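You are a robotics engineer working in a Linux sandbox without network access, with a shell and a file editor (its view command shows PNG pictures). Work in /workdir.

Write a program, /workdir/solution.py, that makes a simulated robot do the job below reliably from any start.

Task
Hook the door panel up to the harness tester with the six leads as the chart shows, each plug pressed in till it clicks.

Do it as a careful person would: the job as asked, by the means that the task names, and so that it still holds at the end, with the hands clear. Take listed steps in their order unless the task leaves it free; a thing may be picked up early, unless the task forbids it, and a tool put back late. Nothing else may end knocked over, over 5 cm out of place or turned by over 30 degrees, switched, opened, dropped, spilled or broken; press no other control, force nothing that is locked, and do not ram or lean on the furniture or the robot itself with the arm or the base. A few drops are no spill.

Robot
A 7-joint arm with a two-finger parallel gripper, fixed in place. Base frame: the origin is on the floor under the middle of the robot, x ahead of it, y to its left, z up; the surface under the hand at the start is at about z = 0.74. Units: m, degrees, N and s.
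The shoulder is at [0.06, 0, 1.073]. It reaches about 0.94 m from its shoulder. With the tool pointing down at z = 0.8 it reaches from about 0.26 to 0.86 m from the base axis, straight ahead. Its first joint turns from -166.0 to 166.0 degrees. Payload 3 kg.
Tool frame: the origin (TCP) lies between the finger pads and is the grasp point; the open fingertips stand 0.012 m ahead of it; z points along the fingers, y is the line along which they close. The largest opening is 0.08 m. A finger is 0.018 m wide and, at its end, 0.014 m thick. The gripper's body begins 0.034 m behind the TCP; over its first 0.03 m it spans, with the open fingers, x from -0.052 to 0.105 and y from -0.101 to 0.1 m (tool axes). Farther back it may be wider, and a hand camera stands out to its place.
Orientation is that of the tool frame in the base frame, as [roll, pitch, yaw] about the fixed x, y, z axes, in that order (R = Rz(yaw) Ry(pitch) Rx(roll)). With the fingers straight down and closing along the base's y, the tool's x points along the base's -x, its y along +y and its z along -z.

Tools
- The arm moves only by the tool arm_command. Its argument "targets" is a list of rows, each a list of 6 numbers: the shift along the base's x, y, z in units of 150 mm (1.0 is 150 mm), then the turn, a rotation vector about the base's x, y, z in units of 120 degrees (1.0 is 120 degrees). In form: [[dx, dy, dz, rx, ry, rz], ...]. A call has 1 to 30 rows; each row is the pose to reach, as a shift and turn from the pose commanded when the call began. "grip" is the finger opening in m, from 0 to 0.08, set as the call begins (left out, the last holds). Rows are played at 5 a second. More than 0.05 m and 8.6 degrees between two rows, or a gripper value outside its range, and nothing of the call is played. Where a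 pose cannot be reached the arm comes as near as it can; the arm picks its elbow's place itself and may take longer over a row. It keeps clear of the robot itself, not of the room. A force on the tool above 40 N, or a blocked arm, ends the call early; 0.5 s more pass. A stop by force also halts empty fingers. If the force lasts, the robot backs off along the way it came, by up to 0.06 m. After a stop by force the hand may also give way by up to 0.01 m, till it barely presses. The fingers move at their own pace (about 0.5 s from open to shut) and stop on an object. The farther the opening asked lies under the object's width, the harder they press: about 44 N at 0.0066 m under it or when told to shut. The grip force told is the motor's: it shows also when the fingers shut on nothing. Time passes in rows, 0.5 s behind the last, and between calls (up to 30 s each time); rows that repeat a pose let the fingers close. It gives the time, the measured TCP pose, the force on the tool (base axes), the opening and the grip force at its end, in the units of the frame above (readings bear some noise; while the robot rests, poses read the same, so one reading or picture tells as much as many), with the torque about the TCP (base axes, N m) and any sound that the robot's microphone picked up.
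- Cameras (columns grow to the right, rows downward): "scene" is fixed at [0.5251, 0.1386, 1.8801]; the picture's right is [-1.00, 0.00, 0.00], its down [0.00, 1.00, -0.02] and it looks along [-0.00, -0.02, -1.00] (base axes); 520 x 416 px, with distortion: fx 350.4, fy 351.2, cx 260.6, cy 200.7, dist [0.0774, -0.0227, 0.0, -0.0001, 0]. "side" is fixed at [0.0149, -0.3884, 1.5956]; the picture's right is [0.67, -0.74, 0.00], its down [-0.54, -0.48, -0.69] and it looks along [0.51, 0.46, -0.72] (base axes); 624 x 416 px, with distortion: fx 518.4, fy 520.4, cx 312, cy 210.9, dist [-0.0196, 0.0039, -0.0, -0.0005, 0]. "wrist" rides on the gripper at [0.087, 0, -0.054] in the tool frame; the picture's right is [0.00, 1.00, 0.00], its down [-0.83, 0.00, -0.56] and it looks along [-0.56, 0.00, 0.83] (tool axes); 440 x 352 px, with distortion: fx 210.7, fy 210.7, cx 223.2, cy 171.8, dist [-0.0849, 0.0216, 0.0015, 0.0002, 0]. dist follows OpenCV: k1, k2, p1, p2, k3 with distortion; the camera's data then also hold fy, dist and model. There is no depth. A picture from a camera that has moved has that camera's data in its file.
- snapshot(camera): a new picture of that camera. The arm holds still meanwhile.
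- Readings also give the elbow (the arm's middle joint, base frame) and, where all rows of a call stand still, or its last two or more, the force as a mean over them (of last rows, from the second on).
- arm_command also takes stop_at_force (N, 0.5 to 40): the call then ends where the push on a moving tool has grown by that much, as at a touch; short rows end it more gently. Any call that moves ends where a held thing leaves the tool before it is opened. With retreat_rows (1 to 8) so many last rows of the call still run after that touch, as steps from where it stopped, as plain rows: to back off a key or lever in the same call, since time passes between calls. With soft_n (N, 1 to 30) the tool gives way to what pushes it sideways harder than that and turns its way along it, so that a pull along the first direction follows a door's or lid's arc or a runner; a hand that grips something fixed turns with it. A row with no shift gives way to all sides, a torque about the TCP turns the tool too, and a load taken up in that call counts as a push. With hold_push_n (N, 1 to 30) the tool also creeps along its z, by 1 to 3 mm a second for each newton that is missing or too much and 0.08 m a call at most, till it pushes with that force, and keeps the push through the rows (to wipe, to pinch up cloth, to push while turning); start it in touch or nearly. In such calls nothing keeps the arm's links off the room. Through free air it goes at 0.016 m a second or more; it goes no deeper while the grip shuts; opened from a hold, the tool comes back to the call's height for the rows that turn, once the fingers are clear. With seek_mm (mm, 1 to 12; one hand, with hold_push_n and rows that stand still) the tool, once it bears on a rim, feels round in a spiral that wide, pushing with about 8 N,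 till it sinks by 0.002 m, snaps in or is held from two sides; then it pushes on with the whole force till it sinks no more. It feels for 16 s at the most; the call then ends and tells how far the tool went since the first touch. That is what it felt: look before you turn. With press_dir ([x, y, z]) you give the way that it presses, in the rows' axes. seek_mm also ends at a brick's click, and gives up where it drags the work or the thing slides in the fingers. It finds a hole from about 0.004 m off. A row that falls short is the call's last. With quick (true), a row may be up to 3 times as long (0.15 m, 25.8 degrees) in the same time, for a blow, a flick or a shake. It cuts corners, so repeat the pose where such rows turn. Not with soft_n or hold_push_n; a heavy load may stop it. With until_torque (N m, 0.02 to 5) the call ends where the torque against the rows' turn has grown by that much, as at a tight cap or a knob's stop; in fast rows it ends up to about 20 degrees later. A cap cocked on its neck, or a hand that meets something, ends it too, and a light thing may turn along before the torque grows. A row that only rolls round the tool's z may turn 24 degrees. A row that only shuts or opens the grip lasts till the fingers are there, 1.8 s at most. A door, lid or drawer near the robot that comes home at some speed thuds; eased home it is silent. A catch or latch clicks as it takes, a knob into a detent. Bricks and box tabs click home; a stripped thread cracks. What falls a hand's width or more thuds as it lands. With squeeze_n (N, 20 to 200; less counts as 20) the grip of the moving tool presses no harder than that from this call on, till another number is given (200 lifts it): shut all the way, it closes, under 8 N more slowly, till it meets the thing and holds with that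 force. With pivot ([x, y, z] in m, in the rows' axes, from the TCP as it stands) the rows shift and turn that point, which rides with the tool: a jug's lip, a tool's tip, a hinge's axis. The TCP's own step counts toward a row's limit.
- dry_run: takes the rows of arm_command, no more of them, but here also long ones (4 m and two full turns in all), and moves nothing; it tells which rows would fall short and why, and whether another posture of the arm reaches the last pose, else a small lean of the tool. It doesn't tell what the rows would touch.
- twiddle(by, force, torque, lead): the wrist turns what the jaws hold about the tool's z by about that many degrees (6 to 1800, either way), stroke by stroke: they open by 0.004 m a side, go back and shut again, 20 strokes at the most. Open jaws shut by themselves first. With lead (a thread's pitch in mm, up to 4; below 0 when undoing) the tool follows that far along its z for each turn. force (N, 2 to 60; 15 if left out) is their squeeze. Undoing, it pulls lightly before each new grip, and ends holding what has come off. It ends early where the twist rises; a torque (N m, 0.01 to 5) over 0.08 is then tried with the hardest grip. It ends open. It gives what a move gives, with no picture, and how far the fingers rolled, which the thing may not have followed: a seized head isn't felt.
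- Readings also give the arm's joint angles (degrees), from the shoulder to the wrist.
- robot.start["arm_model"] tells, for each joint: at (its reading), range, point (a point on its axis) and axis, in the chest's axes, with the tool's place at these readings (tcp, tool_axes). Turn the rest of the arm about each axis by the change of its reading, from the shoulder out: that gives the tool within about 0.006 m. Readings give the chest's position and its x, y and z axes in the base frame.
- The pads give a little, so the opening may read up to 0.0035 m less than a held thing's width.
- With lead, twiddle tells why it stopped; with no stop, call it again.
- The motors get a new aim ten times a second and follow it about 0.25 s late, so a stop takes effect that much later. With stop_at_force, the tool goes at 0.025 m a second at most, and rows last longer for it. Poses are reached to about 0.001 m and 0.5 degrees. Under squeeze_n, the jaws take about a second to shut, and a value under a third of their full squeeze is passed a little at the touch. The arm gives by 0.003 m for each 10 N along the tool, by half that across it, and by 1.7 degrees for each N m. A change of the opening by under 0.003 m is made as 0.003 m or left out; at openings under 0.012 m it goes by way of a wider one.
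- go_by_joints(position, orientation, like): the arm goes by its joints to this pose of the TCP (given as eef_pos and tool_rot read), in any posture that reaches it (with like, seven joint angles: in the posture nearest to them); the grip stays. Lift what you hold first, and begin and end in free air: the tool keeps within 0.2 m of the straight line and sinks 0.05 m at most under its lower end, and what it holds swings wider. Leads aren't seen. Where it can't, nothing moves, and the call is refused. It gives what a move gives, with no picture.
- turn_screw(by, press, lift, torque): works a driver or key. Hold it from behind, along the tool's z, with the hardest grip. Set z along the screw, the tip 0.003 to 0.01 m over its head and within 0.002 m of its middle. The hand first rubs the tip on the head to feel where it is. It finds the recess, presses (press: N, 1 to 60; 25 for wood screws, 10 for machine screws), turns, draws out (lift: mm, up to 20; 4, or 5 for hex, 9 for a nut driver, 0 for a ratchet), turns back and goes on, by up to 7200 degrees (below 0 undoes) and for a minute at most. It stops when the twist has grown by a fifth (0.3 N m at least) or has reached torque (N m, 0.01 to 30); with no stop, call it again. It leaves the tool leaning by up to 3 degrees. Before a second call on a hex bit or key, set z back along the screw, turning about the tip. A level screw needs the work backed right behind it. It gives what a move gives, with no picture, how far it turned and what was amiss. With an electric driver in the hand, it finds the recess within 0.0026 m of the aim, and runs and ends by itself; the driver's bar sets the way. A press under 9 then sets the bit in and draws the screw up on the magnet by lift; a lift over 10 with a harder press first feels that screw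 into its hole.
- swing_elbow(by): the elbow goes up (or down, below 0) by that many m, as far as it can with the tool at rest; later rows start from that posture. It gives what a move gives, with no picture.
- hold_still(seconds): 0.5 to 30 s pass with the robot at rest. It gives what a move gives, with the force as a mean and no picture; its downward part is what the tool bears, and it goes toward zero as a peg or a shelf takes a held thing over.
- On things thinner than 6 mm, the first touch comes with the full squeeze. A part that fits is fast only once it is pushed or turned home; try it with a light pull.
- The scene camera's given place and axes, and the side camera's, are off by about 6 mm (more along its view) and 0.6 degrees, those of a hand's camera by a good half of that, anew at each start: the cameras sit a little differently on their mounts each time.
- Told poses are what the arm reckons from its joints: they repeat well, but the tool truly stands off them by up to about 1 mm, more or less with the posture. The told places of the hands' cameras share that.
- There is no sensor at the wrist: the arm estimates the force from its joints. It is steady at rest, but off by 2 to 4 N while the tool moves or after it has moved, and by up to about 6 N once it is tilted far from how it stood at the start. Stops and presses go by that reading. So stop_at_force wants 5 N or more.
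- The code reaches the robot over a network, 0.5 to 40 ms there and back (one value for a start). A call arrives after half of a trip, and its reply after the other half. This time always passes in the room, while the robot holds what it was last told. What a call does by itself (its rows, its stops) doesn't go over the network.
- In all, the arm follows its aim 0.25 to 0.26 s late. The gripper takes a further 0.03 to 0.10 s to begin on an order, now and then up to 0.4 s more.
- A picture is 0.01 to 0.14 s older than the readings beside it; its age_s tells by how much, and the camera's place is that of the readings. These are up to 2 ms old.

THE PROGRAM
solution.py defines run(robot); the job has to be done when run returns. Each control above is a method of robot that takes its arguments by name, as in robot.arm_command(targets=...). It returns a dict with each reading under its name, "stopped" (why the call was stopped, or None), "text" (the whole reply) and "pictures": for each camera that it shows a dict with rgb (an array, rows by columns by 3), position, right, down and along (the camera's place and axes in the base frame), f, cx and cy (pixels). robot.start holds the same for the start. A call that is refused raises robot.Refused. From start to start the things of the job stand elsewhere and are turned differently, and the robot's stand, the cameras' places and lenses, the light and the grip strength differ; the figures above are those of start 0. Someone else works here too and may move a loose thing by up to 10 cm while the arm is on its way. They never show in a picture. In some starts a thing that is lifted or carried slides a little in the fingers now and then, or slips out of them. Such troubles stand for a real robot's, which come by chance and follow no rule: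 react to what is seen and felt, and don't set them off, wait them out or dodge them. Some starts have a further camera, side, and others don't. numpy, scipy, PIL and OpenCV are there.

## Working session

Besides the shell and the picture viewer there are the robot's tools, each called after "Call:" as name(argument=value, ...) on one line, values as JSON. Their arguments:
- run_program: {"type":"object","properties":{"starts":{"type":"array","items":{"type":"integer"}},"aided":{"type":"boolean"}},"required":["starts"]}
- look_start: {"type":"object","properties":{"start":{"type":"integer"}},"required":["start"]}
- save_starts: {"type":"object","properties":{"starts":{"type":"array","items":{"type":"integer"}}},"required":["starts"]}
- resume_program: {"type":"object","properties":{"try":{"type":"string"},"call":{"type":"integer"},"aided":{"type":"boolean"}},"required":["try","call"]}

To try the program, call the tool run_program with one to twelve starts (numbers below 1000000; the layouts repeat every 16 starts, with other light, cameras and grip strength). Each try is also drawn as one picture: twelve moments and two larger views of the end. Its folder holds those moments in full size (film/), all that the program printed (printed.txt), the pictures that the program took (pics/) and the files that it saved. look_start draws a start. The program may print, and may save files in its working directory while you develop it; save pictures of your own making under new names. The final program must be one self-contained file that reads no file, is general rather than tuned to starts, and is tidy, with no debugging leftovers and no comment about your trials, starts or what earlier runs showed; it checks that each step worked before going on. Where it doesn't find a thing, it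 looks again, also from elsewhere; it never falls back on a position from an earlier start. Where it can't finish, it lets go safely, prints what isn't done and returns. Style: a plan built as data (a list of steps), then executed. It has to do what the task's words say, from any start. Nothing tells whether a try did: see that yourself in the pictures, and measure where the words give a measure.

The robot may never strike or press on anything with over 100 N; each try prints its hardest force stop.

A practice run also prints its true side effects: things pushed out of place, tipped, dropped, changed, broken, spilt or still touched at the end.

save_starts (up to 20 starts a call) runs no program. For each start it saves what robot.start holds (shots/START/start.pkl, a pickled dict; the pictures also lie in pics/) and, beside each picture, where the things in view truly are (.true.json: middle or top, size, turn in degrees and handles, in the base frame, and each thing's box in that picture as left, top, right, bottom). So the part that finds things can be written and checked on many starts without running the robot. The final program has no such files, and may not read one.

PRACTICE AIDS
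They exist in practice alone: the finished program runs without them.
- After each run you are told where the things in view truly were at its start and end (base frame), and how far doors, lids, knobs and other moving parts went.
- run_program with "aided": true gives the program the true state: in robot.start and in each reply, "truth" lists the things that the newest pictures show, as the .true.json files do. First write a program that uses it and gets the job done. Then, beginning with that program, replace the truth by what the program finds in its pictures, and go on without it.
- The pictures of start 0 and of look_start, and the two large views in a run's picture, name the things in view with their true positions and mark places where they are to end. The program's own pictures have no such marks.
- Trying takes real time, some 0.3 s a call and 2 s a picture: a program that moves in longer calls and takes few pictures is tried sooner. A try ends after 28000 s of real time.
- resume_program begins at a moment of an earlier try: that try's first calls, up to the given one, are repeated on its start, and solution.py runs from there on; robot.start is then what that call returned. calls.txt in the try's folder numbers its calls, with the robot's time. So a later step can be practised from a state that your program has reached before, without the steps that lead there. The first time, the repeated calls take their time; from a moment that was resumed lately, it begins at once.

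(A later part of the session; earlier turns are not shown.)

```bash
cd /workdir; cat src/e_plugs.py src/e_z_hold.py
```

```text
# ---------------------------------------------------------------- finding plugs

# A plug's frame: amid its body, z toward the nose, y across the wide side.
THICK, WIDE, LONG = 0.015, 0.018, 0.028
TIP = 0.0245                        # from the body's middle to the end of the nose
NOSE = 0.011
SLEEVE = (0.0038, 0.0022, -0.022)   # its radius at the body and at its end, and where it ends
CHROMA = {"red": (0.75, 0.135, 0.115), "orange": (0.635, 0.285, 0.08), "yellow": (0.52, 0.42, 0.06),
          "green": (0.16, 0.59, 0.25), "blue": (0.11, 0.27, 0.62)}
DULL = np.array([0.37, 0.33, 0.30], np.float32)
FACES = np.array([[0, 1, 3, 2], [4, 6, 7, 5], [0, 4, 5, 1], [2, 3, 7, 6], [0, 2, 6, 4], [1, 5, 7, 3]])
EDGES = np.array([(a, b) for a, b in itertools.combinations(range(8), 2) if a ^ b in (1, 2, 4)])
ROUND_FACE = np.array([[sum(((a, b) == pair) - ((b, a) == pair) for pair in zip(face, face[1:] + face))
                        for a, b in EDGES.tolist()] for face in FACES.tolist()], float)


def block(low, high):
    """The eight corners of an upright block."""
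    return np.array(list(itertools.product(*zip(low, high))), float)


def taper(z0, half0, z1, half1):
    corners = block((-1, -1, z0), (1, 1, z1))
    corners[0::2, :2] *= half0
    corners[1::2, :2] *= half1
    return corners


PLUG_PARTS = np.array([taper(-0.0135, (0.0073, 0.0088), 0.0135, (0.0073, 0.0088)),     # body
                       taper(0.0135, (0.0035, 0.005), TIP, (0.0035, 0.005)),           # nose
                       taper(-0.022, 0.0024, -0.0135, 0.0034),                         # sleeve
                       taper(-0.032, 0.0018, -0.023, 0.0018)])                         # cable


class View:
    """A hand-camera picture sorted into the leads' colours and black."""

    def __init__(self, picture, balance):
        self.picture = picture
        rgb = cv2.GaussianBlur(picture.rgb, (0, 0), 0.6) * balance
        light = rgb.sum(2, keepdims=True)
        tint = (rgb + 30 * DULL) / (light + 30) - DULL
        tones = np.array(list(CHROMA.values()), np.float32) - DULL
        lengths = np.linalg.norm(tones, axis=1)
        along = tint @ (tones / lengths[:, None]).T
        amount = np.clip((along / lengths - 0.5) * 4 + 0.5, 0, 1) * (along == along.max(2, keepdims=True))
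        self.colour = dict(zip(CHROMA, np.moveaxis(amount, 2, 0)))
        brown = (np.abs(tint - (0.03, 0.0, -0.03)).max(2) < 0.025) & (light[..., 0] > 90)
        table = np.median(light[brown]) if brown.mean() > 0.05 else np.median(light) * 0.6
        neutral = np.clip((0.055 - np.abs(tint + DULL - 1 / 3).max(2)) / 0.02, 0, 1)
        self.colour["white"] = np.clip((rgb[..., 2] / table - 0.38) / 0.14, 0, 1) * neutral
        self.dark = np.clip((0.52 - light[..., 0] / table) / 0.2, 0, 1) * (1 - amount.max(2))
        self.bare = (np.abs(tint - (0.03, 0.0, -0.03)).max(2) < 0.04) & (self.dark < 0.2)
        self.open = np.ones(light.shape[:2], np.float32)
        self.telling = {name: self.open.copy() for name in self.colour}

    def blank(self, corners, masks):
        """Clear the masks where a convex thing with these corners shows."""
        share = np.linspace(0, 1, 9)[:, None, None]
        points = (corners[EDGES[:, 0]] * share + corners[EDGES[:, 1]] * (1 - share)).reshape(-1, 3)
        points = points[apply(inverse(self.picture.pose), points)[:, 2] > 0.01]
        if len(points) > 2:
            outline = cv2.convexHull(np.rint(self.picture.project(points)).astype(np.int32))
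            for mask in masks:
                cv2.fillConvexPoly(mask, outline, 0.0)

    def own(self, colour):
        return self.colour[colour] * self.telling[colour] * self.open

    def clutter(self):
        return np.max([self.own(colour) for colour in self.colour], 0)

    def evidence(self, colour):
        """For each part of a plug, what every pixel says for it, summed along the rows."""
        own, dark, telling = self.own(colour), self.dark, self.telling[colour]
        other = np.clip(1 - own - dark, 0, 1)
        black = dark - other - 0.2 * own
        votes = [own - other * telling - 0.2 * dark, black, black, own - 0.3 * other * telling]
        return [np.cumsum(np.pad(v * self.open, 1), 1, dtype=np.float32) for v in votes]

    def filled(self, colour, points, size):
        """How far a patch of this size round each point has the colour, from 0 to 1."""
        distance = np.linalg.norm(points - self.picture.pose[:3, 3], axis=-1).mean()
        width = int(size * self.picture.focal[0] / distance) // 2 * 2 + 1
        return self.picture.sample(cv2.blur(self.own(colour), (width, width)), points)


class PlugFit:
    """Scores plug poses by how well their outlines enclose the right pixels."""

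    def __init__(self, views, colour):
        self.views = [(view.picture, view.evidence(colour)) for view in views]

    def scores(self, positions, rotations):
        """About 1 for a plug that is there, by pose and view."""
        corners = np.einsum("nij,pcj->npci", rotations, PLUG_PARTS) + positions[:, None, None]
        share = ((np.arange(5) + 0.5) / 5)[:, None].astype(np.float32)
        scores = []
        for picture, sums in self.views:
            pixels = picture.project(corners).astype(np.float32)
            a = pixels[:, :, FACES[:, 2]] - pixels[:, :, FACES[:, 0]]
            b = pixels[:, :, FACES[:, 3]] - pixels[:, :, FACES[:, 1]]
            outline = (a[..., 0] * b[..., 1] > a[..., 1] * b[..., 0]) @ ROUND_FACE
            first, span = pixels[:, :, EDGES[:, 0]], pixels[:, :, EDGES[:, 1]] - pixels[:, :, EDGES[:, 0]]
            spots = (first[..., None, :] + span[..., None, :] * share).reshape(len(pixels), 4, -1, 2)
            read = np.stack([cv2.remap(sums[part], spots[:, part, :, 0] + 0.5, spots[:, part, :, 1] + 1,
                                       cv2.INTER_LINEAR, borderMode=cv2.BORDER_REPLICATE)
                             for part in range(4)], 1).reshape(len(pixels), 4, 12, -1).mean(-1)
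            depth = apply(inverse(picture.pose), positions.mean(0))[2]
            scores.append((read * outline * span[..., 1]).sum((1, 2))
                          / (0.027 * picture.focal[0] / depth) ** 2)
        return np.array(scores).T

    def climb(self, poses_of, start, spread, cost=None, rounds=10, count=120):
        """The best (score, pose) near start, where poses_of maps values to poses."""
        def merit(values):
            poses = poses_of(values)
            return self.scores(*poses).mean(1) - (cost(*poses) if cost else 0)

        best = climb(merit, start, spread, rounds, count, count // 8)[None]
        return merit(best)[0], frame(*(part[0] for part in poses_of(best)))

    def lying(self, centre, floor):
        """The best (score, pose) of a plug that lies flat near this centre."""
        fits = []
        for roll, half in ((0, THICK / 2), (90, WIDE / 2)):
            def poses_of(v):
                spin = Rotation.from_rotvec(np.outer(v[:, 2], Z), degrees=True).as_matrix()
                return (np.c_[v[:, :2], np.full(len(v), floor + half)],
                        spin @ turn(Y, 90) @ turn(Z, roll))
            trials = np.array([(*centre[:2], yaw) for yaw in range(0, 360, 10)])
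            yaw = trials[self.scores(*poses_of(trials)).mean(1).argmax(), 2]
            fits += [self.climb(poses_of, (*centre[:2], yaw + flip), (0.002, 0.002, 8), rounds=7, count=64)
                     for flip in (0, 180)]
        return max(fits, key=lambda fit: fit[0])

    def free(self, centre):
        """The best (score, pose) of a plug near this centre, however it is turned."""
        trials = Rotation.random(600, random_state=0).as_matrix()
        order = np.argsort(-self.scores(np.tile(centre, (600, 1)), trials).mean(1))
        seeds = []
        for rotation in trials[order]:
            if len(seeds) < 3 and all(rotation[:, 2] @ seed[:, 2] < 0.6 for seed in seeds):
                seeds.append(rotation)

        def under_table(positions, rotations):
            lowest = (rotations[:, 2] @ PLUG_PARTS[:2].reshape(-1, 3).T).min(1) + positions[:, 2]
            return 40 * np.maximum(TABLE_Z - 0.001 - lowest, 0)

        fits = [self.climb(lambda v: (v[:, :3], seed @ Rotation.from_rotvec(v[:, 3:], degrees=True).as_matrix()),
                           (*centre, 0, 0, 0), (0.002,) * 3 + (12, 12, 25), under_table)
                for seed in seeds + [seeds[0] @ turn(Y, 180)]]
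        return max(fits, key=lambda fit: fit[0])

    def best(self, centre):
        """A flat pose where it explains the pictures nearly as well as any, else the free one."""
        free = self.free(centre)
        if free[1][2, 3] < TABLE_Z + 0.018:
            flat = self.lying(free[1][:3, 3], TABLE_Z)
            if flat[0] > free[0] - 0.05:
                return flat
        return free

    def score(self, pose):
        return self.scores(pose[None, :3, 3], pose[None, :3, :3]).mean()

    def near(self, pose):
        """The best (score, pose) by a small level shift and turn."""
        def poses_of(v):
            spin = Rotation.from_rotvec(np.outer(v[:, 2], Z), degrees=True).as_matrix()
            return pose[:3, 3] + np.c_[v[:, :2], np.zeros(len(v))], spin @ pose[:3, :3]

        return self.climb(poses_of, (0, 0, 0), (0.002, 0.002, 4), rounds=7, count=80)


def find_plugs(views, colour, around, reach):
    """The plugs of this colour that all the views show near a point, as (score, pose)."""
    offsets = np.arange(-reach, reach, 0.003)
    layers = np.array([plane_points(frame((*around[:2], TABLE_Z + z)), offsets, offsets)
                       for z in np.r_[np.arange(0.008, 0.05, 0.005), np.arange(0.055, 0.14, 0.008)]])
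    filled = np.array([np.min([view.filled(colour, layer, 0.013) for view in views], 0)
                       for layer in layers])
    points, fit, plugs = layers[filled > 0.6], PlugFit(views, colour), []
    merit = filled[filled > 0.6] - 3 * (points[:, 2] - TABLE_Z)
    while len(points) and len(plugs) < 4:
        seed = points[merit.argmax()]
        plugs.append(fit.best(points[np.linalg.norm(points - seed, axis=1) < 0.012].mean(0)))
        apart = [np.linalg.norm(np.cross(points - centre, unit(centre - view.picture.pose[:3, 3])), axis=1)
                 for view in views for centre in (seed, plugs[-1][1][:3, 3])]
        keep = np.min(apart, 0) > 0.017
        points, merit = points[keep], merit[keep]
    return sorted((plug for plug in plugs if plug[0] > 0.45), key=lambda plug: -plug[0])


def is_empty(views, colour, socket):
    """Whether all views show a socket's hole, or none shows the plug's colour above it."""
    def read(view, mask, size, point):
        return view.picture.sample(cv2.blur(mask, (size, size)), point[None, None]).item()

    hole = min(read(view, view.dark, 3, socket) for view in views)
    plug = max(read(view, view.colour[colour], 7, socket + Z * LONG / 2) for view in views)
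    return hole > 0.45 or (plug < 0.15 and colour != "white")


def cable_runs(views, colour, around, reach):
    """Places where the views show a single cable of this colour, as low as they allow, as (point, heading)."""
    offsets, points = np.arange(-reach, reach, 0.002), np.zeros((0, 3))
    masks = [cv2.dilate(view.own(colour), np.ones((3, 3))) for view in views]
    for z in np.arange(0.002, 0.16, 0.004):
        layer = plane_points(frame((*around[:2], TABLE_Z + z)), offsets, offsets)
        found = layer[np.min([view.picture.sample(mask, layer) for view, mask in zip(views, masks)], 0) > 0.5]
        for pixel in np.rint(views[0].picture.project(found)).astype(int).tolist():
            cv2.circle(masks[0], pixel, 2, 0.0, -1)
        points = np.vstack([points, found])
    runs = []
    for index in np.unique(np.floor(points / 0.012), axis=0, return_index=True)[1]:
        near = points[np.linalg.norm((points - points[index]) * (1, 1, 0.5), axis=1) < 0.012]
        if len(near) > 12:
            (across, along), axes = np.linalg.eigh(np.cov(near[:, :2].T))
            if across < 0.003 ** 2 and along > 3 * across:
                runs.append((near.mean(0), heading(axes[:, 1])))
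    return runs


# ---------------------------------------------------------------- the plug in the fingers

CHAMFER = 0.0016                    # of the body's edges


class Hold:
    """How a plug sits between the fingers: its middle, its angle toward the camera, the side held.
    `side` is 1 where the cable leaves away from the camera, else -1."""

    def __init__(self, middle, angle, wide, side=1):
        self.middle, self.angle, self.wide = np.array(middle, float), angle, wide
        self.side = np.sign(angle) if abs(angle) > 15 else side

    @property
    def pose(self):
        return frame(self.middle, turn(Y, self.angle) @ turn(Z, 0 if self.wide else 90))

    @property
    def tip(self):
        return apply(self.pose, Z * TIP)

    @property
    def width(self):
        return WIDE if self.wide else THICK

    @property
    def overlap(self):
        """How much of the plug's side lies on a pad, in square millimetres."""
        pad = plane_points(frame(rotation=turn(X, 90)), np.arange(-0.0085, 0.009, 0.001), np.arange(-0.0085, 0.012, 0.001))
        x, _, z = np.abs(apply(inverse(frame(self.middle, turn(Y, self.angle))), pad)).T
        return np.sum((x < (THICK + WIDE - self.width) / 2 - 0.001) & (z < LONG / 2 - 0.001))


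def steps(image):
    """How much an image rises downward and rightward, as a share of its level there."""
    image = cv2.GaussianBlur(np.maximum(image, 0), (0, 0), 0.7)
    level = cv2.dilate(image, np.ones((7, 7))) + 6
    return [cv2.Sobel(image, -1, dx, 1 - dx, ksize=3) / level / 4 for dx in (0, 1)]


def edge_matcher(picture, tool, colour, balance, wide):
    """A function that tells how well each edge of a plug shows, for rows of (middle, angle) in the tool's frame."""
    rgb = picture.rgb * np.float32(balance)
    tone = np.float32(CHROMA[colour]) - 1 / 3 if colour in CHROMA else np.full(3, 1 / 3, np.float32)
    (down, right), (lighter, _) = steps(rgb @ (tone / np.abs(tone).sum())), steps(rgb.mean(2))
    front, side, nose = (THICK / 2, WIDE / 2, 0.0035) if wide else (WIDE / 2, THICK / 2, 0.005)
    body = np.array([(x * (front - CHAMFER * cut), z * (LONG / 2 - CHAMFER * (1 - cut)))
                     for x in (1, -1) for z in (1, -1) for cut in (0, 1)])
    middle, flanks = (-0.0008, 0.0008), (0.0018 - side, side - 0.0018)

    def matches(values):
        spin = Rotation.from_rotvec(np.outer(values[:, 3], Y), degrees=True).as_matrix()

        def pixels(section, ys):
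            points = np.array([(x, y, z) for y in ys for x, z in section])
            spots = picture.project(apply(tool, points @ spin.transpose(0, 2, 1) + values[:, None, :3]))
            return spots.reshape(len(values), len(ys), len(section), 2).astype(np.float32)

        def edge(section, ys, choose):
            spots = pixels(section, ys)
            return np.take_along_axis(spots, choose(spots[..., 1:], 2)[:, :, None], 2)[:, :, 0]

        def read(image, spots):
            return cv2.remap(image, spots[..., 0], spots[..., 1], cv2.INTER_CUBIC).mean(1)

        def unless_hidden(match, upper, lower):
            return 0.15 + (match - 0.15) * np.clip((lower - upper)[:, 0, 1] / 3, 0, 1)

        tip = edge([(nose, TIP), (-nose, TIP)], (-0.002, 0, 0.002), np.argmin)
        brow = edge([*body[:2], (nose, LONG / 2)], middle, np.argmin)
        collar = edge([*body[2:4], (SLEEVE[0], -LONG / 2)], middle, np.argmax)
        cuff = edge([SLEEVE[1:]], middle, np.argmax)
        sides = pixels([(front - 0.001, z) for z in np.linspace(-0.01, 0.01, 5)], (-side, side))
        return np.array([unless_hidden(-read(lighter, tip), tip[:, 1:], brow[:, :1]), read(down, brow),
                         read(down, edge(body, flanks, np.argmin)), -read(down, edge(body, flanks, np.argmax)),
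                         -read(down, collar), unless_hidden(read(down, cuff), collar, cuff),
                         read(right, sides[:, 0]), -read(right, sides[:, 1])])

    return matches


def fit_hold(picture, tool, colour, balance, guess):
    """The hold whose edges best match the picture, as (match, Hold); a good match is over 0.25."""
    matches, expected = edge_matcher(picture, tool, colour, balance, guess.wide), np.r_[guess.middle, guess.angle]

    def merit(values):
        surprise = (((values - expected) / (0.003, 0.0005, 0.003, 8)) ** 2).sum(1)
        return matches(values).sum(0) - 0.12 * np.log1p(surprise / 3)

    fits = np.array([climb(merit, expected, (0.0025, 0.0004, 0.0025, 7), 8, 1200, 40)]
                    + [climb(merit, (0, 0, 0.012, angle), (0.005, 0.0004, 0.005, 15), 9, 1200, 30)
                       for angle in (-60, -20, 15, 50, 85)])
    best = fits[merit(fits).argmax()]
    return matches(best[None]).mean(), Hold(best[:3], best[3], guess.wide, guess.side)


def fit_rise(picture, seat, colour, balance, wide):
    """How far a plug stands above its seat, a frame amid the plug when it is home, as (match, rise)."""
    matches = edge_matcher(picture, seat, colour, balance, wide)

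    def merit(values):
        return matches(values)[1:].sum(0) - 0.1 * ((values / (0.0004, 0.0008, 0.02, 2)) ** 2).sum(1)

    best = climb(merit, (0, 0, -0.002, 0), (0.0005, 0.0008, 0.003, 2), 6, 800, 30)
    return matches(best[None])[1:].mean(), -best[2]
```

```bash
cd /workdir; cat src/f_bench.py src/c_boxes.py src/z_dev.py; cat dev.py ns.sh nn.sh
```

```text
# ---------------------------------------------------------------- room for the hand

def skin(low, high, step):
    """Points on the surface of a block."""
    axes = [np.linspace(a, b, int(abs(b - a) / step) + 2) for a, b in zip(low, high)]
    points = np.array(list(itertools.product(*axes)))
    return points[(np.isclose(points, low) | np.isclose(points, high)).any(1)]


HAND_BODY = np.vstack([skin((-0.023, -0.101, -0.046), (0.023, 0.101, -0.034), 0.012),     # palm
                       skin((-0.033, -0.103, -0.100), (0.033, 0.103, -0.046), 0.018),
                       skin((-0.054, -0.025, -0.100), (-0.033, 0.025, -0.044), 0.012),    # its back
                       skin((0.060, -0.030, -0.100), (0.106, 0.030, -0.056), 0.012),      # camera
                       skin((-0.05, -0.05, -0.28), (0.05, 0.05, -0.10), 0.03)])           # wrist
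FINGER = np.vstack([skin((-0.009, 0, -0.009), (0.009, 0.014, 0.012), 0.007),
                    skin((-0.0105, 0.002, -0.034), (0.0105, 0.025, -0.016), 0.012)])
CABLE = 0.345                       # from plug to plug
TAIL_REACH = 0.245                  # how far from its socket a lead's other plug can lie
TABLE = (-0.55, -0.2), (0.55, 0.4)  # the part of the table that is worked on, about the panel's sockets


def finger_points(opening):
    return np.vstack([FINGER + Y * opening / 2, (FINGER + Y * opening / 2) * (1, -1, 1)])


class Bench:
    """What stands on the table, and which sockets hold a plug."""

    def __init__(self, tester, panel, chart):
        self.tester, self.panel, self.chart = tester, panel, chart
        self.seated = {}                                        # (box, socket) -> colour
        yaw = panel.place[3] + wrap(tester.place[3] - panel.place[3]) / 2
        self.top = frame((*panel.place[:2], TABLE_Z), turn(Z, yaw))
        self.spots = plane_points(self.top, *(np.arange(low, high, 0.004) for low, high in zip(*TABLE)))
        self.litter = {}                                        # colour -> the spots its lead covers

    @property
    def boxes(self):
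        return self.tester, self.panel

    @property
    def middle(self):
        return (self.tester.place[:3] + self.panel.place[:3]) / 2

    @staticmethod
    def bounds(box):
        near, far = DEPTH[box.name]
        return np.array((-BOX_END, near, -HEIGHT[box.name])), np.array((BOX_END, far, 0))

    def sockets_of(self, colour):
        return [(box, index) for (box, index), other in self.seated.items() if other == colour]

    def anchor(self, colour):
        """Where the lead leaves its plugged end, if it has one."""
        return next((box.sockets[index] + Z * 0.035 for box, index in self.sockets_of(colour)), None)

    def outward(self, point):
        """The direction from the boxes to the end of the table that this point is nearer to."""
        return self.top[:3, 0] * np.copysign(1, apply(inverse(self.top), point)[0])

    def floor(self, point):
        """The height of what lies under a point."""
        for box in self.boxes:
            (low, high), local = self.bounds(box), apply(inverse(box.pose), point)
            if np.all((low < local)[:2] & (local < high)[:2]):
                return box.place[2]
        return TABLE_Z

    def solids(self):
        """Everything rigid, and whatever may stand beyond the table's ends, as (frame, low corner, high corner)."""
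        width, height = CHART_SIZE
        foot = frame(self.chart[:3, 3], turn(Z, heading(self.chart[:3, 0])))
        solids = [(box.pose, *self.bounds(box)) for box in self.boxes]
        solids += [(self.panel.pose, (-0.17, -0.103, 0), (0.16, -0.058, 0.021)),
                   (self.chart, (-width / 2 - 0.005, 0, -0.03), (width / 2 + 0.005, height + 0.005, 0.008)),
                   (foot, (-width / 2 - 0.005, 0, 0), (width / 2 + 0.005, 0.18, 0.006)),
                   (self.top, (TABLE[1][0], -1, -1), (1, 1, 1)), (self.top, (-1, -1, -1), (TABLE[0][0], 1, 1))]
        return solids + [(box.pose, (SOCKET_X[i] - x, -y, 0), (SOCKET_X[i] + x, y, top)) for box, i in self.seated
                         for x, y, top in ((WIDE / 2, THICK / 2, LONG), (SLEEVE[1], SLEEVE[1], LONG / 2 - SLEEVE[2]))]

    def clearance(self, points):
        """How far the points stay from the things on the table."""
        gaps = []
        for pose, low, high in self.solids():
            local = apply(inverse(pose), points)
            gaps.append(np.maximum(low - local, local - high).max(-1).min())
        return min(gaps)

    def room(self, pose, opening):
        """How far the hand stays from those things and, but for its fingers, from a lying plug."""
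        body, fingers = apply(pose, HAND_BODY), apply(pose, finger_points(opening))
        return min(self.clearance(np.vstack([body, fingers])), body[:, 2].min() - TABLE_Z - 0.012)

    def is_free(self, pose, margin):
        """Whether the open hand is clear of all things and does not reach down between the plugged leads."""
        x, y, z = apply(inverse(self.top) @ pose, finger_points(0.08)).T
        among_cables = self.seated and np.any((np.abs(x) < BOX_END + 0.02) & (np.abs(y - 0.05) < 0.15) & (z < 0.2))
        return not among_cables and self.room(pose, 0.08) > margin

    def note_litter(self, views):
        """Update where the leads lie on the table."""
        spots = self.spots + Z * 0.005
        seen = np.min([view.picture.sample(view.open, spots) for view in views], 0) > 0.9
        for colour in views[0].colour:
            covered = np.min([view.picture.sample(cv2.dilate(view.own(colour), np.ones((3, 3))), spots)
                              for view in views], 0)
            self.litter[colour] = np.where(seen, covered, self.litter.get(colour, 0))

    def clear_place(self, places, ignored):
        """The best of some (cost, place on the table) by how near other leads lie, as (cost, place)."""
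        litter = sum(spots for colour, spots in self.litter.items() if colour not in ignored) + 0 * self.spots[..., 0]
        return min(((cost + 0.02 * np.sum(litter * np.exp(-np.sum((self.spots - place) ** 2, -1) / 0.035 ** 2))
                     + 20 * max(np.linalg.norm(place[:2]) - 0.74, 0.42 - np.linalg.norm(place[:2]), 0)
                     + 20 * max(0.08 - self.clearance(place[None] + Z * 0.003), 0), place)
                    for cost, place in places), key=lambda option: option[0])

    def tail_place(self, box, index, ignored, shunned=None):
        """Where the loose end of a lead that is in this socket can rest, as (cost, place)."""
        socket, places = np.r_[box.sockets[index][:2], TABLE_Z], []
        for angle, short in itertools.product(range(-36, 37, 4), (0, 0.025, 0.05)):
            place = socket + turn(Z, angle) @ self.outward(socket) * (TAIL_REACH - short)
            y = apply(inverse(self.top), place)[1]
            if y > -0.09 and (shunned is None or np.linalg.norm(place - shunned) > 0.04):
                places.append((abs(angle) / 90 + max(y - 0.08, 0) * 10 + short * 5, place))
        return self.clear_place(places, ignored)

    def lead_place(self, near, ignored, shunned):
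        """Where the held plug of a free lead can be laid, as (cost, place)."""
        places = [apply(self.top, (x, y, 0)) for x in (-0.34, -0.28, 0.28, 0.34) for y in np.arange(-0.04, 0.17, 0.03)]
        return self.clear_place([(2 * np.linalg.norm(place - near), place) for place in places
                                 if np.linalg.norm(place - shunned) > 0.04], ignored)

    def mask(self, view):
        """Tell a view where fixed things, or things off the table, may show in a lead's colour."""
        rows, columns = view.open.shape
        pixels = np.stack(np.meshgrid(np.arange(1.5, columns, 4), np.arange(1.5, rows, 4)), -1)
        local = apply(inverse(self.top), view.picture.on_level(pixels, TABLE_Z))[:, :2]
        on_table = np.all((local > TABLE[0]) & (local < TABLE[1]), 1).reshape(pixels.shape[:2])
        for telling in view.telling.values():
            telling *= cv2.resize(on_table.astype(np.float32), (columns, rows))
        width, height = CHART_SIZE
        view.blank(apply(self.chart, block((-width / 2 - 0.005, -0.003, -0.02), (width / 2 + 0.005, height + 0.01, 0))),
                   view.telling.values())
        view.blank(apply(self.tester.pose, block((-0.17, 0.048, 0), (0.02, 0.086, 0))), [view.telling["blue"]])
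        view.blank(apply(self.panel.pose, block((0.06, -0.10, 0), (0.105, -0.06, 0.018))),
                   [view.telling["orange"], view.telling["yellow"]])
        for box in self.boxes:
            low, high = self.bounds(box)
            view.blank(apply(box.pose, block(low - 0.002, high + 0.002)), [view.telling["white"]])


def find_boxes(picture):
    """Both boxes roughly, from one picture that shows all twelve sockets."""
    for score, tester, light in socket_rows(picture, "tester")[:2]:
        for other, panel, dim in socket_rows(picture, "panel")[:3]:
            x, y, _ = apply(inverse(tester.pose), panel.place[:3])
            if min(score, other) > 0.6 and light > dim and abs(x) < 0.1 and -0.2 < y < -0.05:
                return tester, panel
    return None


def ring_sightings(picture, box):
    """The pixels of the box's sockets that this picture shows clearly, by socket."""
    step, found = 0.0005, {}
    offsets = np.arange(-54, 55) * step
    for index, socket in enumerate(box.sockets):
        place = frame(socket, box.pose[:3, :3])
        patch = picture.sample(picture.grey, plane_points(place, offsets, offsets), np.nan)
        sight = socket - picture.pose[:3, 3]
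        if np.isnan(patch[18:-18, 18:-18]).any() or angle_between(sight, -Z) > 55:
            continue
        pattern = ring_pattern(step, 0.7 * np.linalg.norm(sight) / picture.focal[0], 0.017)
        match = cv2.matchTemplate(np.nan_to_num(patch), pattern, cv2.TM_CCOEFF_NORMED)
        _, best, _, (column, row) = cv2.minMaxLoc(match[1:-1, 1:-1])
        if best > 0.65:
            peak = [centre + 1 - (len(match) - 1) / 2 + (c - a) / (2 * (2 * b - a - c) + 1e-9)
                    for centre, (a, b, c) in ((column, match[row + 1, column:column + 3]),
                                              (row, match[row:row + 3, column + 1]))]
            found[index] = picture.project(apply(place, np.r_[peak, 0] * step))
    return found


def socket_offset(picture, box, index):
    """How far a socket lies from where it is thought to be, by the rings in one picture."""
    rings = ring_sightings(picture, box)
    if not rings:
        return np.zeros(3)
    offsets = picture.on_level(list(rings.values()), box.place[2]) - box.sockets[list(rings)]
    weights = (np.linalg.norm(offsets, axis=1) < 0.003) / (1 + np.abs(np.array(list(rings)) - index)) ** 2
    return weights @ offsets / (weights.sum() + 0.02)


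def cable_side(picture, socket):
    """The level direction from a socket to the cables that cross its ring, or None where the ring is whole."""
    angles = np.arange(0, 360, 5)
    ways = np.array([turn(Z, angle)[:, 0] for angle in angles])
    spokes = picture.sample(picture.rgb, socket + ways[:, None] * np.linspace(RING - 0.004, RING + 0.0025, 14)[:, None])
    bright = spokes.max(2)
    ring = bright[:, 3:-3].min(1)
    depth = 1 - ring / (np.minimum(bright[:, :4].max(1), bright[:, -4:].max(1)) + 1)
    tinted = ((bright - spokes.min(2)) / (bright + 15))[:, 5:-5].mean(1) > 0.42
    crossed = angles[(depth < 0.4 * np.median(depth)) | tinted]
    if not len(crossed):
        return None
    return -ways[np.abs(wrap(angles[:, None] - crossed)).min(1).argmax()]


def adjust(pictures, boxes):
    """Fit the boxes and the hand camera's mounting to all pictures; returns the mounting."""
    spread = np.array([0.004] * 3 + [0.008] * 3)
    values = np.r_[np.zeros(6), boxes[0].place, boxes[1].place]
    for _ in range(3):
        seen = [(picture, which, ring_sightings(picture, box))
                for picture in pictures for which, box in enumerate(boxes)]
        seen = [entry for entry in seen if entry[2]]

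        def misfit(v):
            sockets = [Box("", *v[6:10]).sockets, Box("", *v[10:]).sockets]
            errors = [picture.project(sockets[which][list(rings)], picture.told @ nudge(v[:6]))
                      - list(rings.values()) for picture, which, rings in seen]
            return np.r_[np.concatenate(errors).ravel() / 0.5, v[:6] / spread]

        if sum(len(rings) for _, _, rings in seen) < 30:
            raise Trouble("too few sockets showed in the pictures")
        fit = least_squares(misfit, values, loss="soft_l1", x_scale="jac")
        values = fit.x
        boxes[0].place, boxes[1].place = values[6:10], values[10:]
        for picture in pictures:
            picture.pose = picture.told @ nudge(values[:6])
    if np.median(np.abs(fit.fun)) > 2.0:
        raise Trouble("the pictures disagree on where the sockets are")
    return nudge(values[:6])


def top_print(picture, box, yaw=0.0, margin=0):
    """The print on a box's top, at 2 mm a pixel and evened out for light; NaN where it is not in view."""
    near, far = DEPTH[box.name]
    xs, ys = (low + 0.002 * np.arange(-margin, round((high - low) / 0.002) + margin)
              for low, high in ((0.006 - BOX_END, BOX_END - 0.004), (max(near, -0.05) + 0.006, far - 0.004)))
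    grey = picture.sample(picture.grey, plane_points(box.pose @ frame(rotation=turn(Z, yaw)), xs, ys), np.nan)
    seen = np.isfinite(grey).astype(np.float32)
    light = np.log(np.nan_to_num(grey) + 10) * seen
    fine, coarse = (cv2.GaussianBlur(light, (0, 0), blur) / (cv2.GaussianBlur(seen, (0, 0), blur) + 1e-6)
                    for blur in (0.8, 4))
    return np.where(seen, np.clip(fine - coarse, -0.3, 0.3), np.float32(np.nan))


def follow(picture, box):
    """Find a box again by its print if the picture shows that it has been shifted."""
    def likeness(place):
        seen = top_print(picture, Box(box.name, *place))
        known = np.isfinite(seen)
        return np.corrcoef(seen[known], box.face[known])[0, 1] if known.mean() > 0.4 else 0.0

    def search(yaw):
        match = cv2.matchTemplate(np.nan_to_num(top_print(picture, box, yaw, 60)), box.face, cv2.TM_CCORR_NORMED)
        _, score, _, corner = cv2.minMaxLoc(match)
        return score, box.place + (*turn(Z, box.place[3] + yaw)[:2, :2] @ (np.array(corner) - 60) * 0.002, 0, yaw)

    def refine(place):
        units = np.array([(0.0015, 0, 0, 0), (0, 0.0015, 0, 0), (0, 0, 0, 0.6)])
        fit = minimize(lambda v: -likeness(place + v @ units), np.zeros(3), method="Nelder-Mead",
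                       options={"initial_simplex": np.eye(4, 3, -1), "xatol": 0.1, "fatol": 0.001})
        return -fit.fun, place + fit.x @ units

    if np.isnan(top_print(picture, box)).mean() > 0.5 or angle_between(box.place[:3] - picture.pose[:3, 3], -Z) > 50:
        return
    stayed = likeness(box.place)
    fits = [refine(box.place)]
    if stayed < 0.55:
        fits.append(refine(max(map(search, range(-30, 31)), key=lambda fit: fit[0])[1]))
    score, place = max(fits, key=lambda fit: fit[0])
    if score > max(0.42, stayed + 0.1):
        print(f"the {box.name} has been shifted by {np.linalg.norm((place - box.place)[:2]):.3f} m")
        box.place = place


# ======== dev tail ========
import pickle, time, traceback
LOG = []
class Jpeg:
    def __init__(s, rgb): s.buf = cv2.imencode('.jpg', rgb, [cv2.IMWRITE_JPEG_QUALITY, 97, cv2.IMWRITE_JPEG_SAMPLING_FACTOR, cv2.IMWRITE_JPEG_SAMPLING_FACTOR_444])[1]
    def __reduce__(s): return eval, ("__import__('cv2').imdecode(__import__('numpy').frombuffer(b, 'uint8'), 1)", {'b': s.buf.tobytes()})
class Spy:
    def __init__(s, robot): s._r = robot; s.start = robot.start; s.n = 0; s.truth = None; s.job = None; s.clock = 0; s.Refused = robot.Refused
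    def __getattr__(s, name):
        f = getattr(s._r, name)
        def call(**kw):
            r = f(**kw); s.n += 1; s.clock = r.get('clock', s.clock)
            if r.get('truth'): s.truth = r['truth']
            stack = [x.name for x in traceback.extract_stack()[:-1] if x.name not in ('call', 'wrapped', 'go', 'play', 'move', 'snap', 'view', 'run', '_run', 'execute', '<module>', '_run_code', '_run_module_as_main', 'plug_in', 'succeeds', 'dev_run', 'press')][-3:]
            if name in ('arm_command', 'swing_elbow', 'go_by_joints'):
                F = np.linalg.norm(r['contact_force'])
                LOG.append(dict(kind='move', n=s.n, name=name, kw={k: v for k, v in kw.items() if k != 'targets'}, rows=len(kw.get('targets', [])), stack=stack, r={k: v for k, v in r.items() if k not in ('pictures', 'truth', 'text')}))
                if r['stopped'] or r.get('heard') or F > 9 or name == 'go_by_joints':
                    note('   call', s.n, '/'.join(stack), 'F', np.round(r['contact_force']).astype(int).tolist(), (r['stopped'] or '')[:70], r.get('heard', ''), np.round(np.array(r.get('the tool went since the first touch', [])) * 1000, 1).tolist())
            if name == 'snapshot':
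                a = s.job.arm
                p = dict(r['pictures'][kw['camera']]); p['rgb'] = Jpeg(np.asarray(p['rgb'], np.uint8))
                LOG.append(dict(kind='pic', n=s.n, cam=kw['camera'], pic=p, truth=r.get('truth'), pose=a.pose, opening=a.state['opening'], stack=stack))
            return r
        return call
def note(*a):
    with open('notes.txt', 'a') as f: f.write(' '.join(str(x) for x in a) + '\n')
def print(*a): note('!!', *a)
def wrap_method(name, after, before=None):
    f = getattr(Job, name)
    def wrapped(self, *a, **k):
        if before: before(self, *a, **k)
        try: r = f(self, *a, **k)
        except (Trouble, self.robot.Refused): raise
        except Exception as e:
            note('!!!! BUG', traceback.format_exc()[-900:]); raise Trouble('bug')
        if after: after(self, r, *a, **k)
        return r
    setattr(Job, name, wrapped)
def true_hold(job, colour):
    for t in job.robot.truth or []:
        if t['name'] == colour + ' plug':
            c = apply(inverse(job.arm.pose), t['centre'])
            if np.linalg.norm(c) < 0.035: return c, t.get('tilt')
_fit_hold = fit_hold
FITS = []
def fit_hold(*a):
    r = _fit_hold(*a); FITS.append((r[0], r[1], a[4])); return r
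def after_measure(job, pic, *a, **k):
    h = job.hold; c = apply(h.pose, Z * 0.005); ax = job.arm.pose[:3, :3] @ h.pose[:3, 2]; m, f, g = FITS[-1]
    LOG.append(dict(kind='hold', n=job.robot.n, hold=(h.middle, h.angle, h.wide), guess=(g.middle, g.angle, g.wide), colour=job.lead))
    t = true_hold(job, job.lead)
    note('  hold@%d' % job.robot.n, '%s %.0f w%d ov%d' % (np.round(f.middle * 1000, 1).tolist(), f.angle, f.wide, f.overlap), 'guess %s %.0f' % (np.round(g.middle[[0, 2]] * 1000).tolist(), g.angle), 'match %.2f' % m, 'used' if h is f else 'KEPT',
         '| err %s tilt %.0f true %s' % (np.round((c - t[0]) * 1000, 1).tolist(), angle_between(ax, -Z), t[1]) if t else '')
wrap_method('measure', after_measure)
def after_grasp(job, r, plugs, *a, **k):
    LOG.append(dict(kind='plugs', n=job.robot.n, plugs=plugs, chosen=r and r[3], pose=r and r[0]))
    if r is None: return note('  no grasp', [np.round((inverse(job.bench.top) @ p)[:3, 3], 3).tolist() for p in plugs])
    pose, hold, opening, plug = r; P = inverse(job.bench.top) @ plug
    c = apply(plug, Z * 0.005); err = [c - t['centre'] for t in job.robot.truth or [] if t['name'].endswith('plug') and np.linalg.norm(c - t['centre']) < 0.02]
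    note('  grasp@%d' % job.robot.n, 'plug', np.round(P[:3, 3], 3).tolist(), 'r %.2f' % np.linalg.norm(plug[:2, 3]), 'head %.0f pitch %.0f xup %.2f' % (heading(P[:3, 2]), 90 - angle_between(plug[:3, 2], Z), abs(plug[2, 0])), '| ang %d w%d' % (hold.angle, hold.wide), 'lean %.0f open %.0f' % (angle_between(pose[:3, 2], -Z), opening * 1000), 'of', len(plugs), 'err', np.round(np.array(err[:1]) * 1000, 1).tolist())
wrap_method('best_grasp', after_grasp)
def dump_state(job, tag):
    b = job.bench
    LOG.append(dict(kind='state', n=job.robot.n, tag=tag, seated={(k[0].name, k[1]): v for k, v in b.seated.items()}, last_seen=dict(job.last_seen), litter={k: np.float16(v) for k, v in b.litter.items()}, places=[x.place.copy() for x in b.boxes]))
def before_plug(job, colour, box, index):
    dump_state(job, (colour, box.name, index))
    note('==', colour, box.name, index + 1, 'call', job.robot.n, 't %.0f' % job.robot.clock, 'q', np.round(job.arm.state['joint angles']).astype(int).tolist())
wrap_method('plug_in', None, before_plug)
wrap_method('recover', None)
wrap_method('inspect', None)
wrap_method('put_down', lambda job, r: note('  put down at', np.round(apply(inverse(job.bench.top), job.last_seen[job.lead])[:2], 2).tolist(), 'call', job.robot.n))
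wrap_method('pinch', lambda job, r, *a: note('  pinched', np.round(job.hold.middle, 3).tolist(), 'opening', job.arm.opening, 'call', job.robot.n))
def true_z(job, box, index):
    return [round((t['centre'][2] - (0.809 if box.name == 'tester' else 0.783)) * 1000) for t in job.robot.truth or [] if t['name'].endswith('plug') and np.linalg.norm(np.array(t['centre']) - box.sockets[index]) < 0.025]
_fit_rise = fit_rise
def fit_rise(picture, seat, colour, balance, wide):
    r = _fit_rise(picture, seat, colour, balance, wide); FITS.append(r); LOG.append(dict(kind='rise', seat=seat, colour=colour, wide=wide, fit=r)); return r
wrap_method('see_rise', lambda job, r, box, index: note('  looks@%d' % job.robot.n, r is not None and r < PROUD, 'match %.2f rise %.1f' % (FITS[-1][0], FITS[-1][1] * 1000), 'true', true_z(job, box, index)))
wrap_method('feel_rise', lambda job, r, box, index: note('  felt@%d' % job.robot.n, r if r is None else round(r * 1000, 1)))
wrap_method('aim', lambda job, r, box, index: r[1] is None or note('  cable@%d' % job.robot.n, '%.0f' % wrap(heading(r[1]) - box.away)))
wrap_method('sweep', lambda job, r, box, *a: note('  swept@%d' % job.robot.n, '%.0f' % wrap(heading(r) - box.away)))
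wrap_method('draw_out', lambda job, r, box, index: note('  drawn out@%d' % job.robot.n))
BENCH0 = []
wrap_method('survey', lambda job, r: BENCH0.extend([job.bench.tester.place.copy(), job.bench.panel.place.copy(), job.bench.chart]))
wrap_method('scan_table', lambda job, r: note({k: np.round(apply(inverse(job.bench.top), v)[:2], 2).tolist() for k, v in job.last_seen.items()}))
def finish(job):
    b = job.bench
    pickle.dump(dict(log=LOG, corr=job.arm.correction, balance=job.balance, wiring=job.wiring, bench=BENCH0, faces=b and [x.face for x in b.boxes]), open('log.pkl', 'wb'))
def restore(job, rundir, call):
    D = pickle.load(open('/workdir/runs/%s/log.pkl' % rundir, 'rb'))
    job.arm.correction, job.balance, job.wiring = D['corr'], D['balance'], D['wiring']
    BENCH0.extend(D['bench'])
    b = job.bench = Bench(Box('tester', *D['bench'][0]), Box('panel', *D['bench'][1]), D['bench'][2])
    e = [e for e in D['log'] if e['kind'] == 'state' and e['n'] <= call][-1]
    for box, face, place in zip(b.boxes, D['faces'], e['places']): box.face, box.place = face, place
    b.seated = {(getattr(b, k[0]), k[1]): v for k, v in e['seated'].items()}
    job.last_seen = dict(e['last_seen']); b.litter = {k: np.float32(v) for k, v in e['litter'].items()}
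    job.robot.n = call
_run, _init = run, Job.__init__
def init(self, robot): _init(self, robot); robot.job = self
Job.__init__ = init
def dev_run(robot, body):
    spy = Spy(robot); t0 = time.process_time()
    try: body(spy)
    except Exception: note('!!!!', traceback.format_exc()[-1200:])
    job = spy.job
    try:
        for cam in robot.start['pictures']: job.arm.snap(cam)
    finally:
        note('END seated', len(job.bench.seated) if job.bench else 0, 't %.0f' % spy.clock, 'cpu %.0f' % (time.process_time() - t0))
        finish(job)
def resumed(robot, rundir, call):
    st = dict(robot.start)
    if 'wrist' not in st.get('pictures', {}): st['pictures'] = robot._r.snapshot(camera='wrist')['pictures']
    if 'arm_model' not in st:
        import os
        n = int(rundir.split('start')[1]); n = n if os.path.exists('/workdir/shots/%d' % n) else n % 16
        st['arm_model'] = pickle.load(open('/workdir/shots/%d/start.pkl' % n, 'rb'))['arm_model']
    robot.start = st
    job = Job(robot); restore(job, rundir, call)
    return job
ORDER = [('white', 'panel', 4), ('white', 'tester', 2), ('blue', 'panel', 1), ('blue', 'tester', 3), ('red', 'panel', 0), ('red', 'tester', 1), ('green', 'panel', 5), ('green', 'tester', 4), ('yellow', 'tester', 0), ('yellow', 'panel', 2), ('orange', 'tester', 5), ('orange', 'panel', 3)]
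def moment(robot, cases):
    for start, call, step in cases:
        clock = [float(l.split()[1]) for l in open('/workdir/runs/031_start%d/calls.txt' % start) if l.split()[0] == str(call)][0]
        if abs(clock - robot.start['clock']) < 0.11: break
    job = resumed(robot, '037_start%d' % start, call); b = job.bench
    b.seated = {(getattr(b, n), i): c for c, n, i in ORDER[:step]}
    job.lead, name, index = ORDER[step]
    dump_state(job, ORDER[step]); job.hold = Hold((-0.002, 0, 0.009), 10, job.arm.opening > 0.0162)
    return job, getattr(b, name), index
import pickle,sys,time,glob,json
for f in sorted(glob.glob('/workdir/src/[a-y]_*.py')): exec(open(f).read(),globals())
from mont import mont
np.set_printoptions(precision=4,suppress=True,linewidth=160)
def load(d):
    D=pickle.load(open(d+'/log.pkl','rb')); P={e['tag']:Picture(e['pic']) for e in D['log']}
    boxes=find_boxes(P['over'])
    ring=[p for k,p in P.items() if k.startswith(('over','ring','labels'))]
    corr=adjust(ring,boxes)
    for p in P.values(): p.pose=p.told@corr
    return D,P,boxes,corr
def balance_of(p,panel):
    lab=p.sample(p.rgb,plane_points(panel.pose,np.arange(-0.16,0.16,0.001),np.arange(-0.04,-0.027,0.001))).reshape(-1,3)
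    g=lab.sum(1); w=lab[g>np.percentile(g,70)].mean(0); return w.mean()/w
def draw(im,p,T,sc=1,col=(255,255,0),off=(0,0)):
    for part in PLUG_PARTS[:3]:
        uv=(p.project(apply(T,part))-off+0.5)*sc-0.5
        for a,b in EDGES: cv2.line(im,tuple(np.rint(uv[a]*16).astype(int)),tuple(np.rint(uv[b]*16).astype(int)),col,1,cv2.LINE_AA,4)
def crop(p,T,r=32,sc=4):
    u,v=np.rint(p.project(T[:3,3])).astype(int)
    big=cv2.copyMakeBorder(p.rgb[...,::-1].astype(np.uint8),400,400,400,400,0)
    u=np.clip(u,-300,700);v=np.clip(v,-300,600)
    im=cv2.resize(big[v-r+400:v+r+400,u-r+400:u+r+400],None,fx=sc,fy=sc,interpolation=cv2.INTER_CUBIC); draw(im,p,T,sc,off=(u-r,v-r)); return im
class Fake:
    def __init__(s): s.start=pickle.load(open(sorted(glob.glob('/workdir/shots/*/start.pkl'))[0],'rb'))
def offline(rundir,call,start=None):
    """A Job as it stood at a logged call (views = the two newest look pictures)."""
    D=pickle.load(open('/workdir/runs/%s/log.pkl'%rundir,'rb')); f=Fake()
    k=int(rundir.split('start')[1])
    for cand in (k,k%16):
        if glob.glob('/workdir/shots/%d/start.pkl'%cand): f.start=pickle.load(open('/workdir/shots/%d/start.pkl'%cand,'rb')); break
    job=Job(f); job.arm.correction,job.balance,job.wiring=D['corr'],D['balance'],D['wiring']
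    b=job.bench=Bench(Box('tester',*D['bench'][0]),Box('panel',*D['bench'][1]),D['bench'][2])
    e=[e for e in D['log'] if e['kind']=='state' and e['n']<=call][-1]
    for box,face,place in zip(b.boxes,D['faces'],e['places']): box.face,box.place=face,place
    b.seated={(getattr(b,k[0]),k[1]):v for k,v in e['seated'].items()}
    job.last_seen=dict(e['last_seen']); b.litter={k:np.float32(v) for k,v in e['litter'].items()}; job.lead=e['tag'][0]
    job.views=[]
    for e in [e for e in D['log'] if e['kind']=='pic' and e['n']<=call and 'look_at' in e['stack']][-2:]:
        job.arm.state=dict([m for m in D['log'] if m['kind']=='move' and m['n']<e['n']][-1]['r'])
        job.snap=lambda: Picture(e['pic'],D['corr']); job.views.append(job.view())
    job.arm.state=dict([m for m in D['log'] if m['kind']=='move' and m['n']<=call][-1]['r'])
    return job,D
#!/bin/bash
# one line per step
./nn.sh $1 400 | python -c "
import sys,re
out=''
for l in sys.stdin:
    l=l.strip()
    if l.startswith('{'): continue
    m=re.match(r'== (\w+) (\w+) (\d) call (\d+) t (\d+)',l)
    if m: out+='\n%s%s%s@%s'%(m[1][0],m[2][0].upper(),m[3],m[4]); continue
    m=re.match(r'grasp@.*ang (-?\d+) w(\d) lean (\d+)',l)
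    if m: out+=' g%s/%s/l%s'%(m[1],'nw'[int(m[2])],m[3]); continue
    m=re.match(r'hold@\d+ \[(.*?)\] (-?\d+) w\d ov(\d+).*match ([\d.]+) (\w+)',l)
    if m: out+=' h%s,ov%s%s'%(m[2],m[3],'' if m[5]=='used' else '?' if float(m[4])>0.26 else '!'); continue
    m=re.match(r'looks@\d+ (\w+) match ([\d.]+) rise ([-\d.]+) true(.*)',l)
    if m: out+=' L%s(%s,%s%s)'%(m[1][0],m[2],m[3],m[4].replace(' ','')); continue
    m=re.match(r'felt@\d+ (.*)',l)
    if m: out+=' f'+m[1]; continue
    m=re.match(r'call (\d+) (\S+) F \[.*?\] ?(.*)',l)
    if m:
        w=m[2].split('/'); r=m[3]
        if 'untwist' in w: out+=' U'
        elif w[-1]=='enter' and 'SANK' in r: out+=' SNAP' if 'snap' in r else ' sank'
        elif w[-1] in('thumb','ease') and r in ('','snap'): out+=' snap' if r else ''
        elif 'TOUCH' in r: out+=' T:'+w[-2]
        else: out+=' [%s %s %s]'%(m[1],'/'.join(w[-2:]),r[:55])
        continue
    m=re.match(r'!! \w+ lead into \w+ socket \d: (.*)',l)
    if m: out+=' !!'+m[1][:50]; continue
    out+=' | '+l[:110]
print(out.strip())
"
#!/bin/bash
# compact notes
grep -v "feel_rise/touch F.*the force on the tool changed" runs/$1/notes.txt | sed -e 's/stopped in row [0-9]*: //' -e 's/it sank and bears again, or is held from two sides;/SANK/' -e 's/the force on the tool changed by as much as was aske/TOUCH/' -e 's/ \[\]$//' -e 's/  */ /g' -e 's/, /,/g' | cut -c1-${2:-130}
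```

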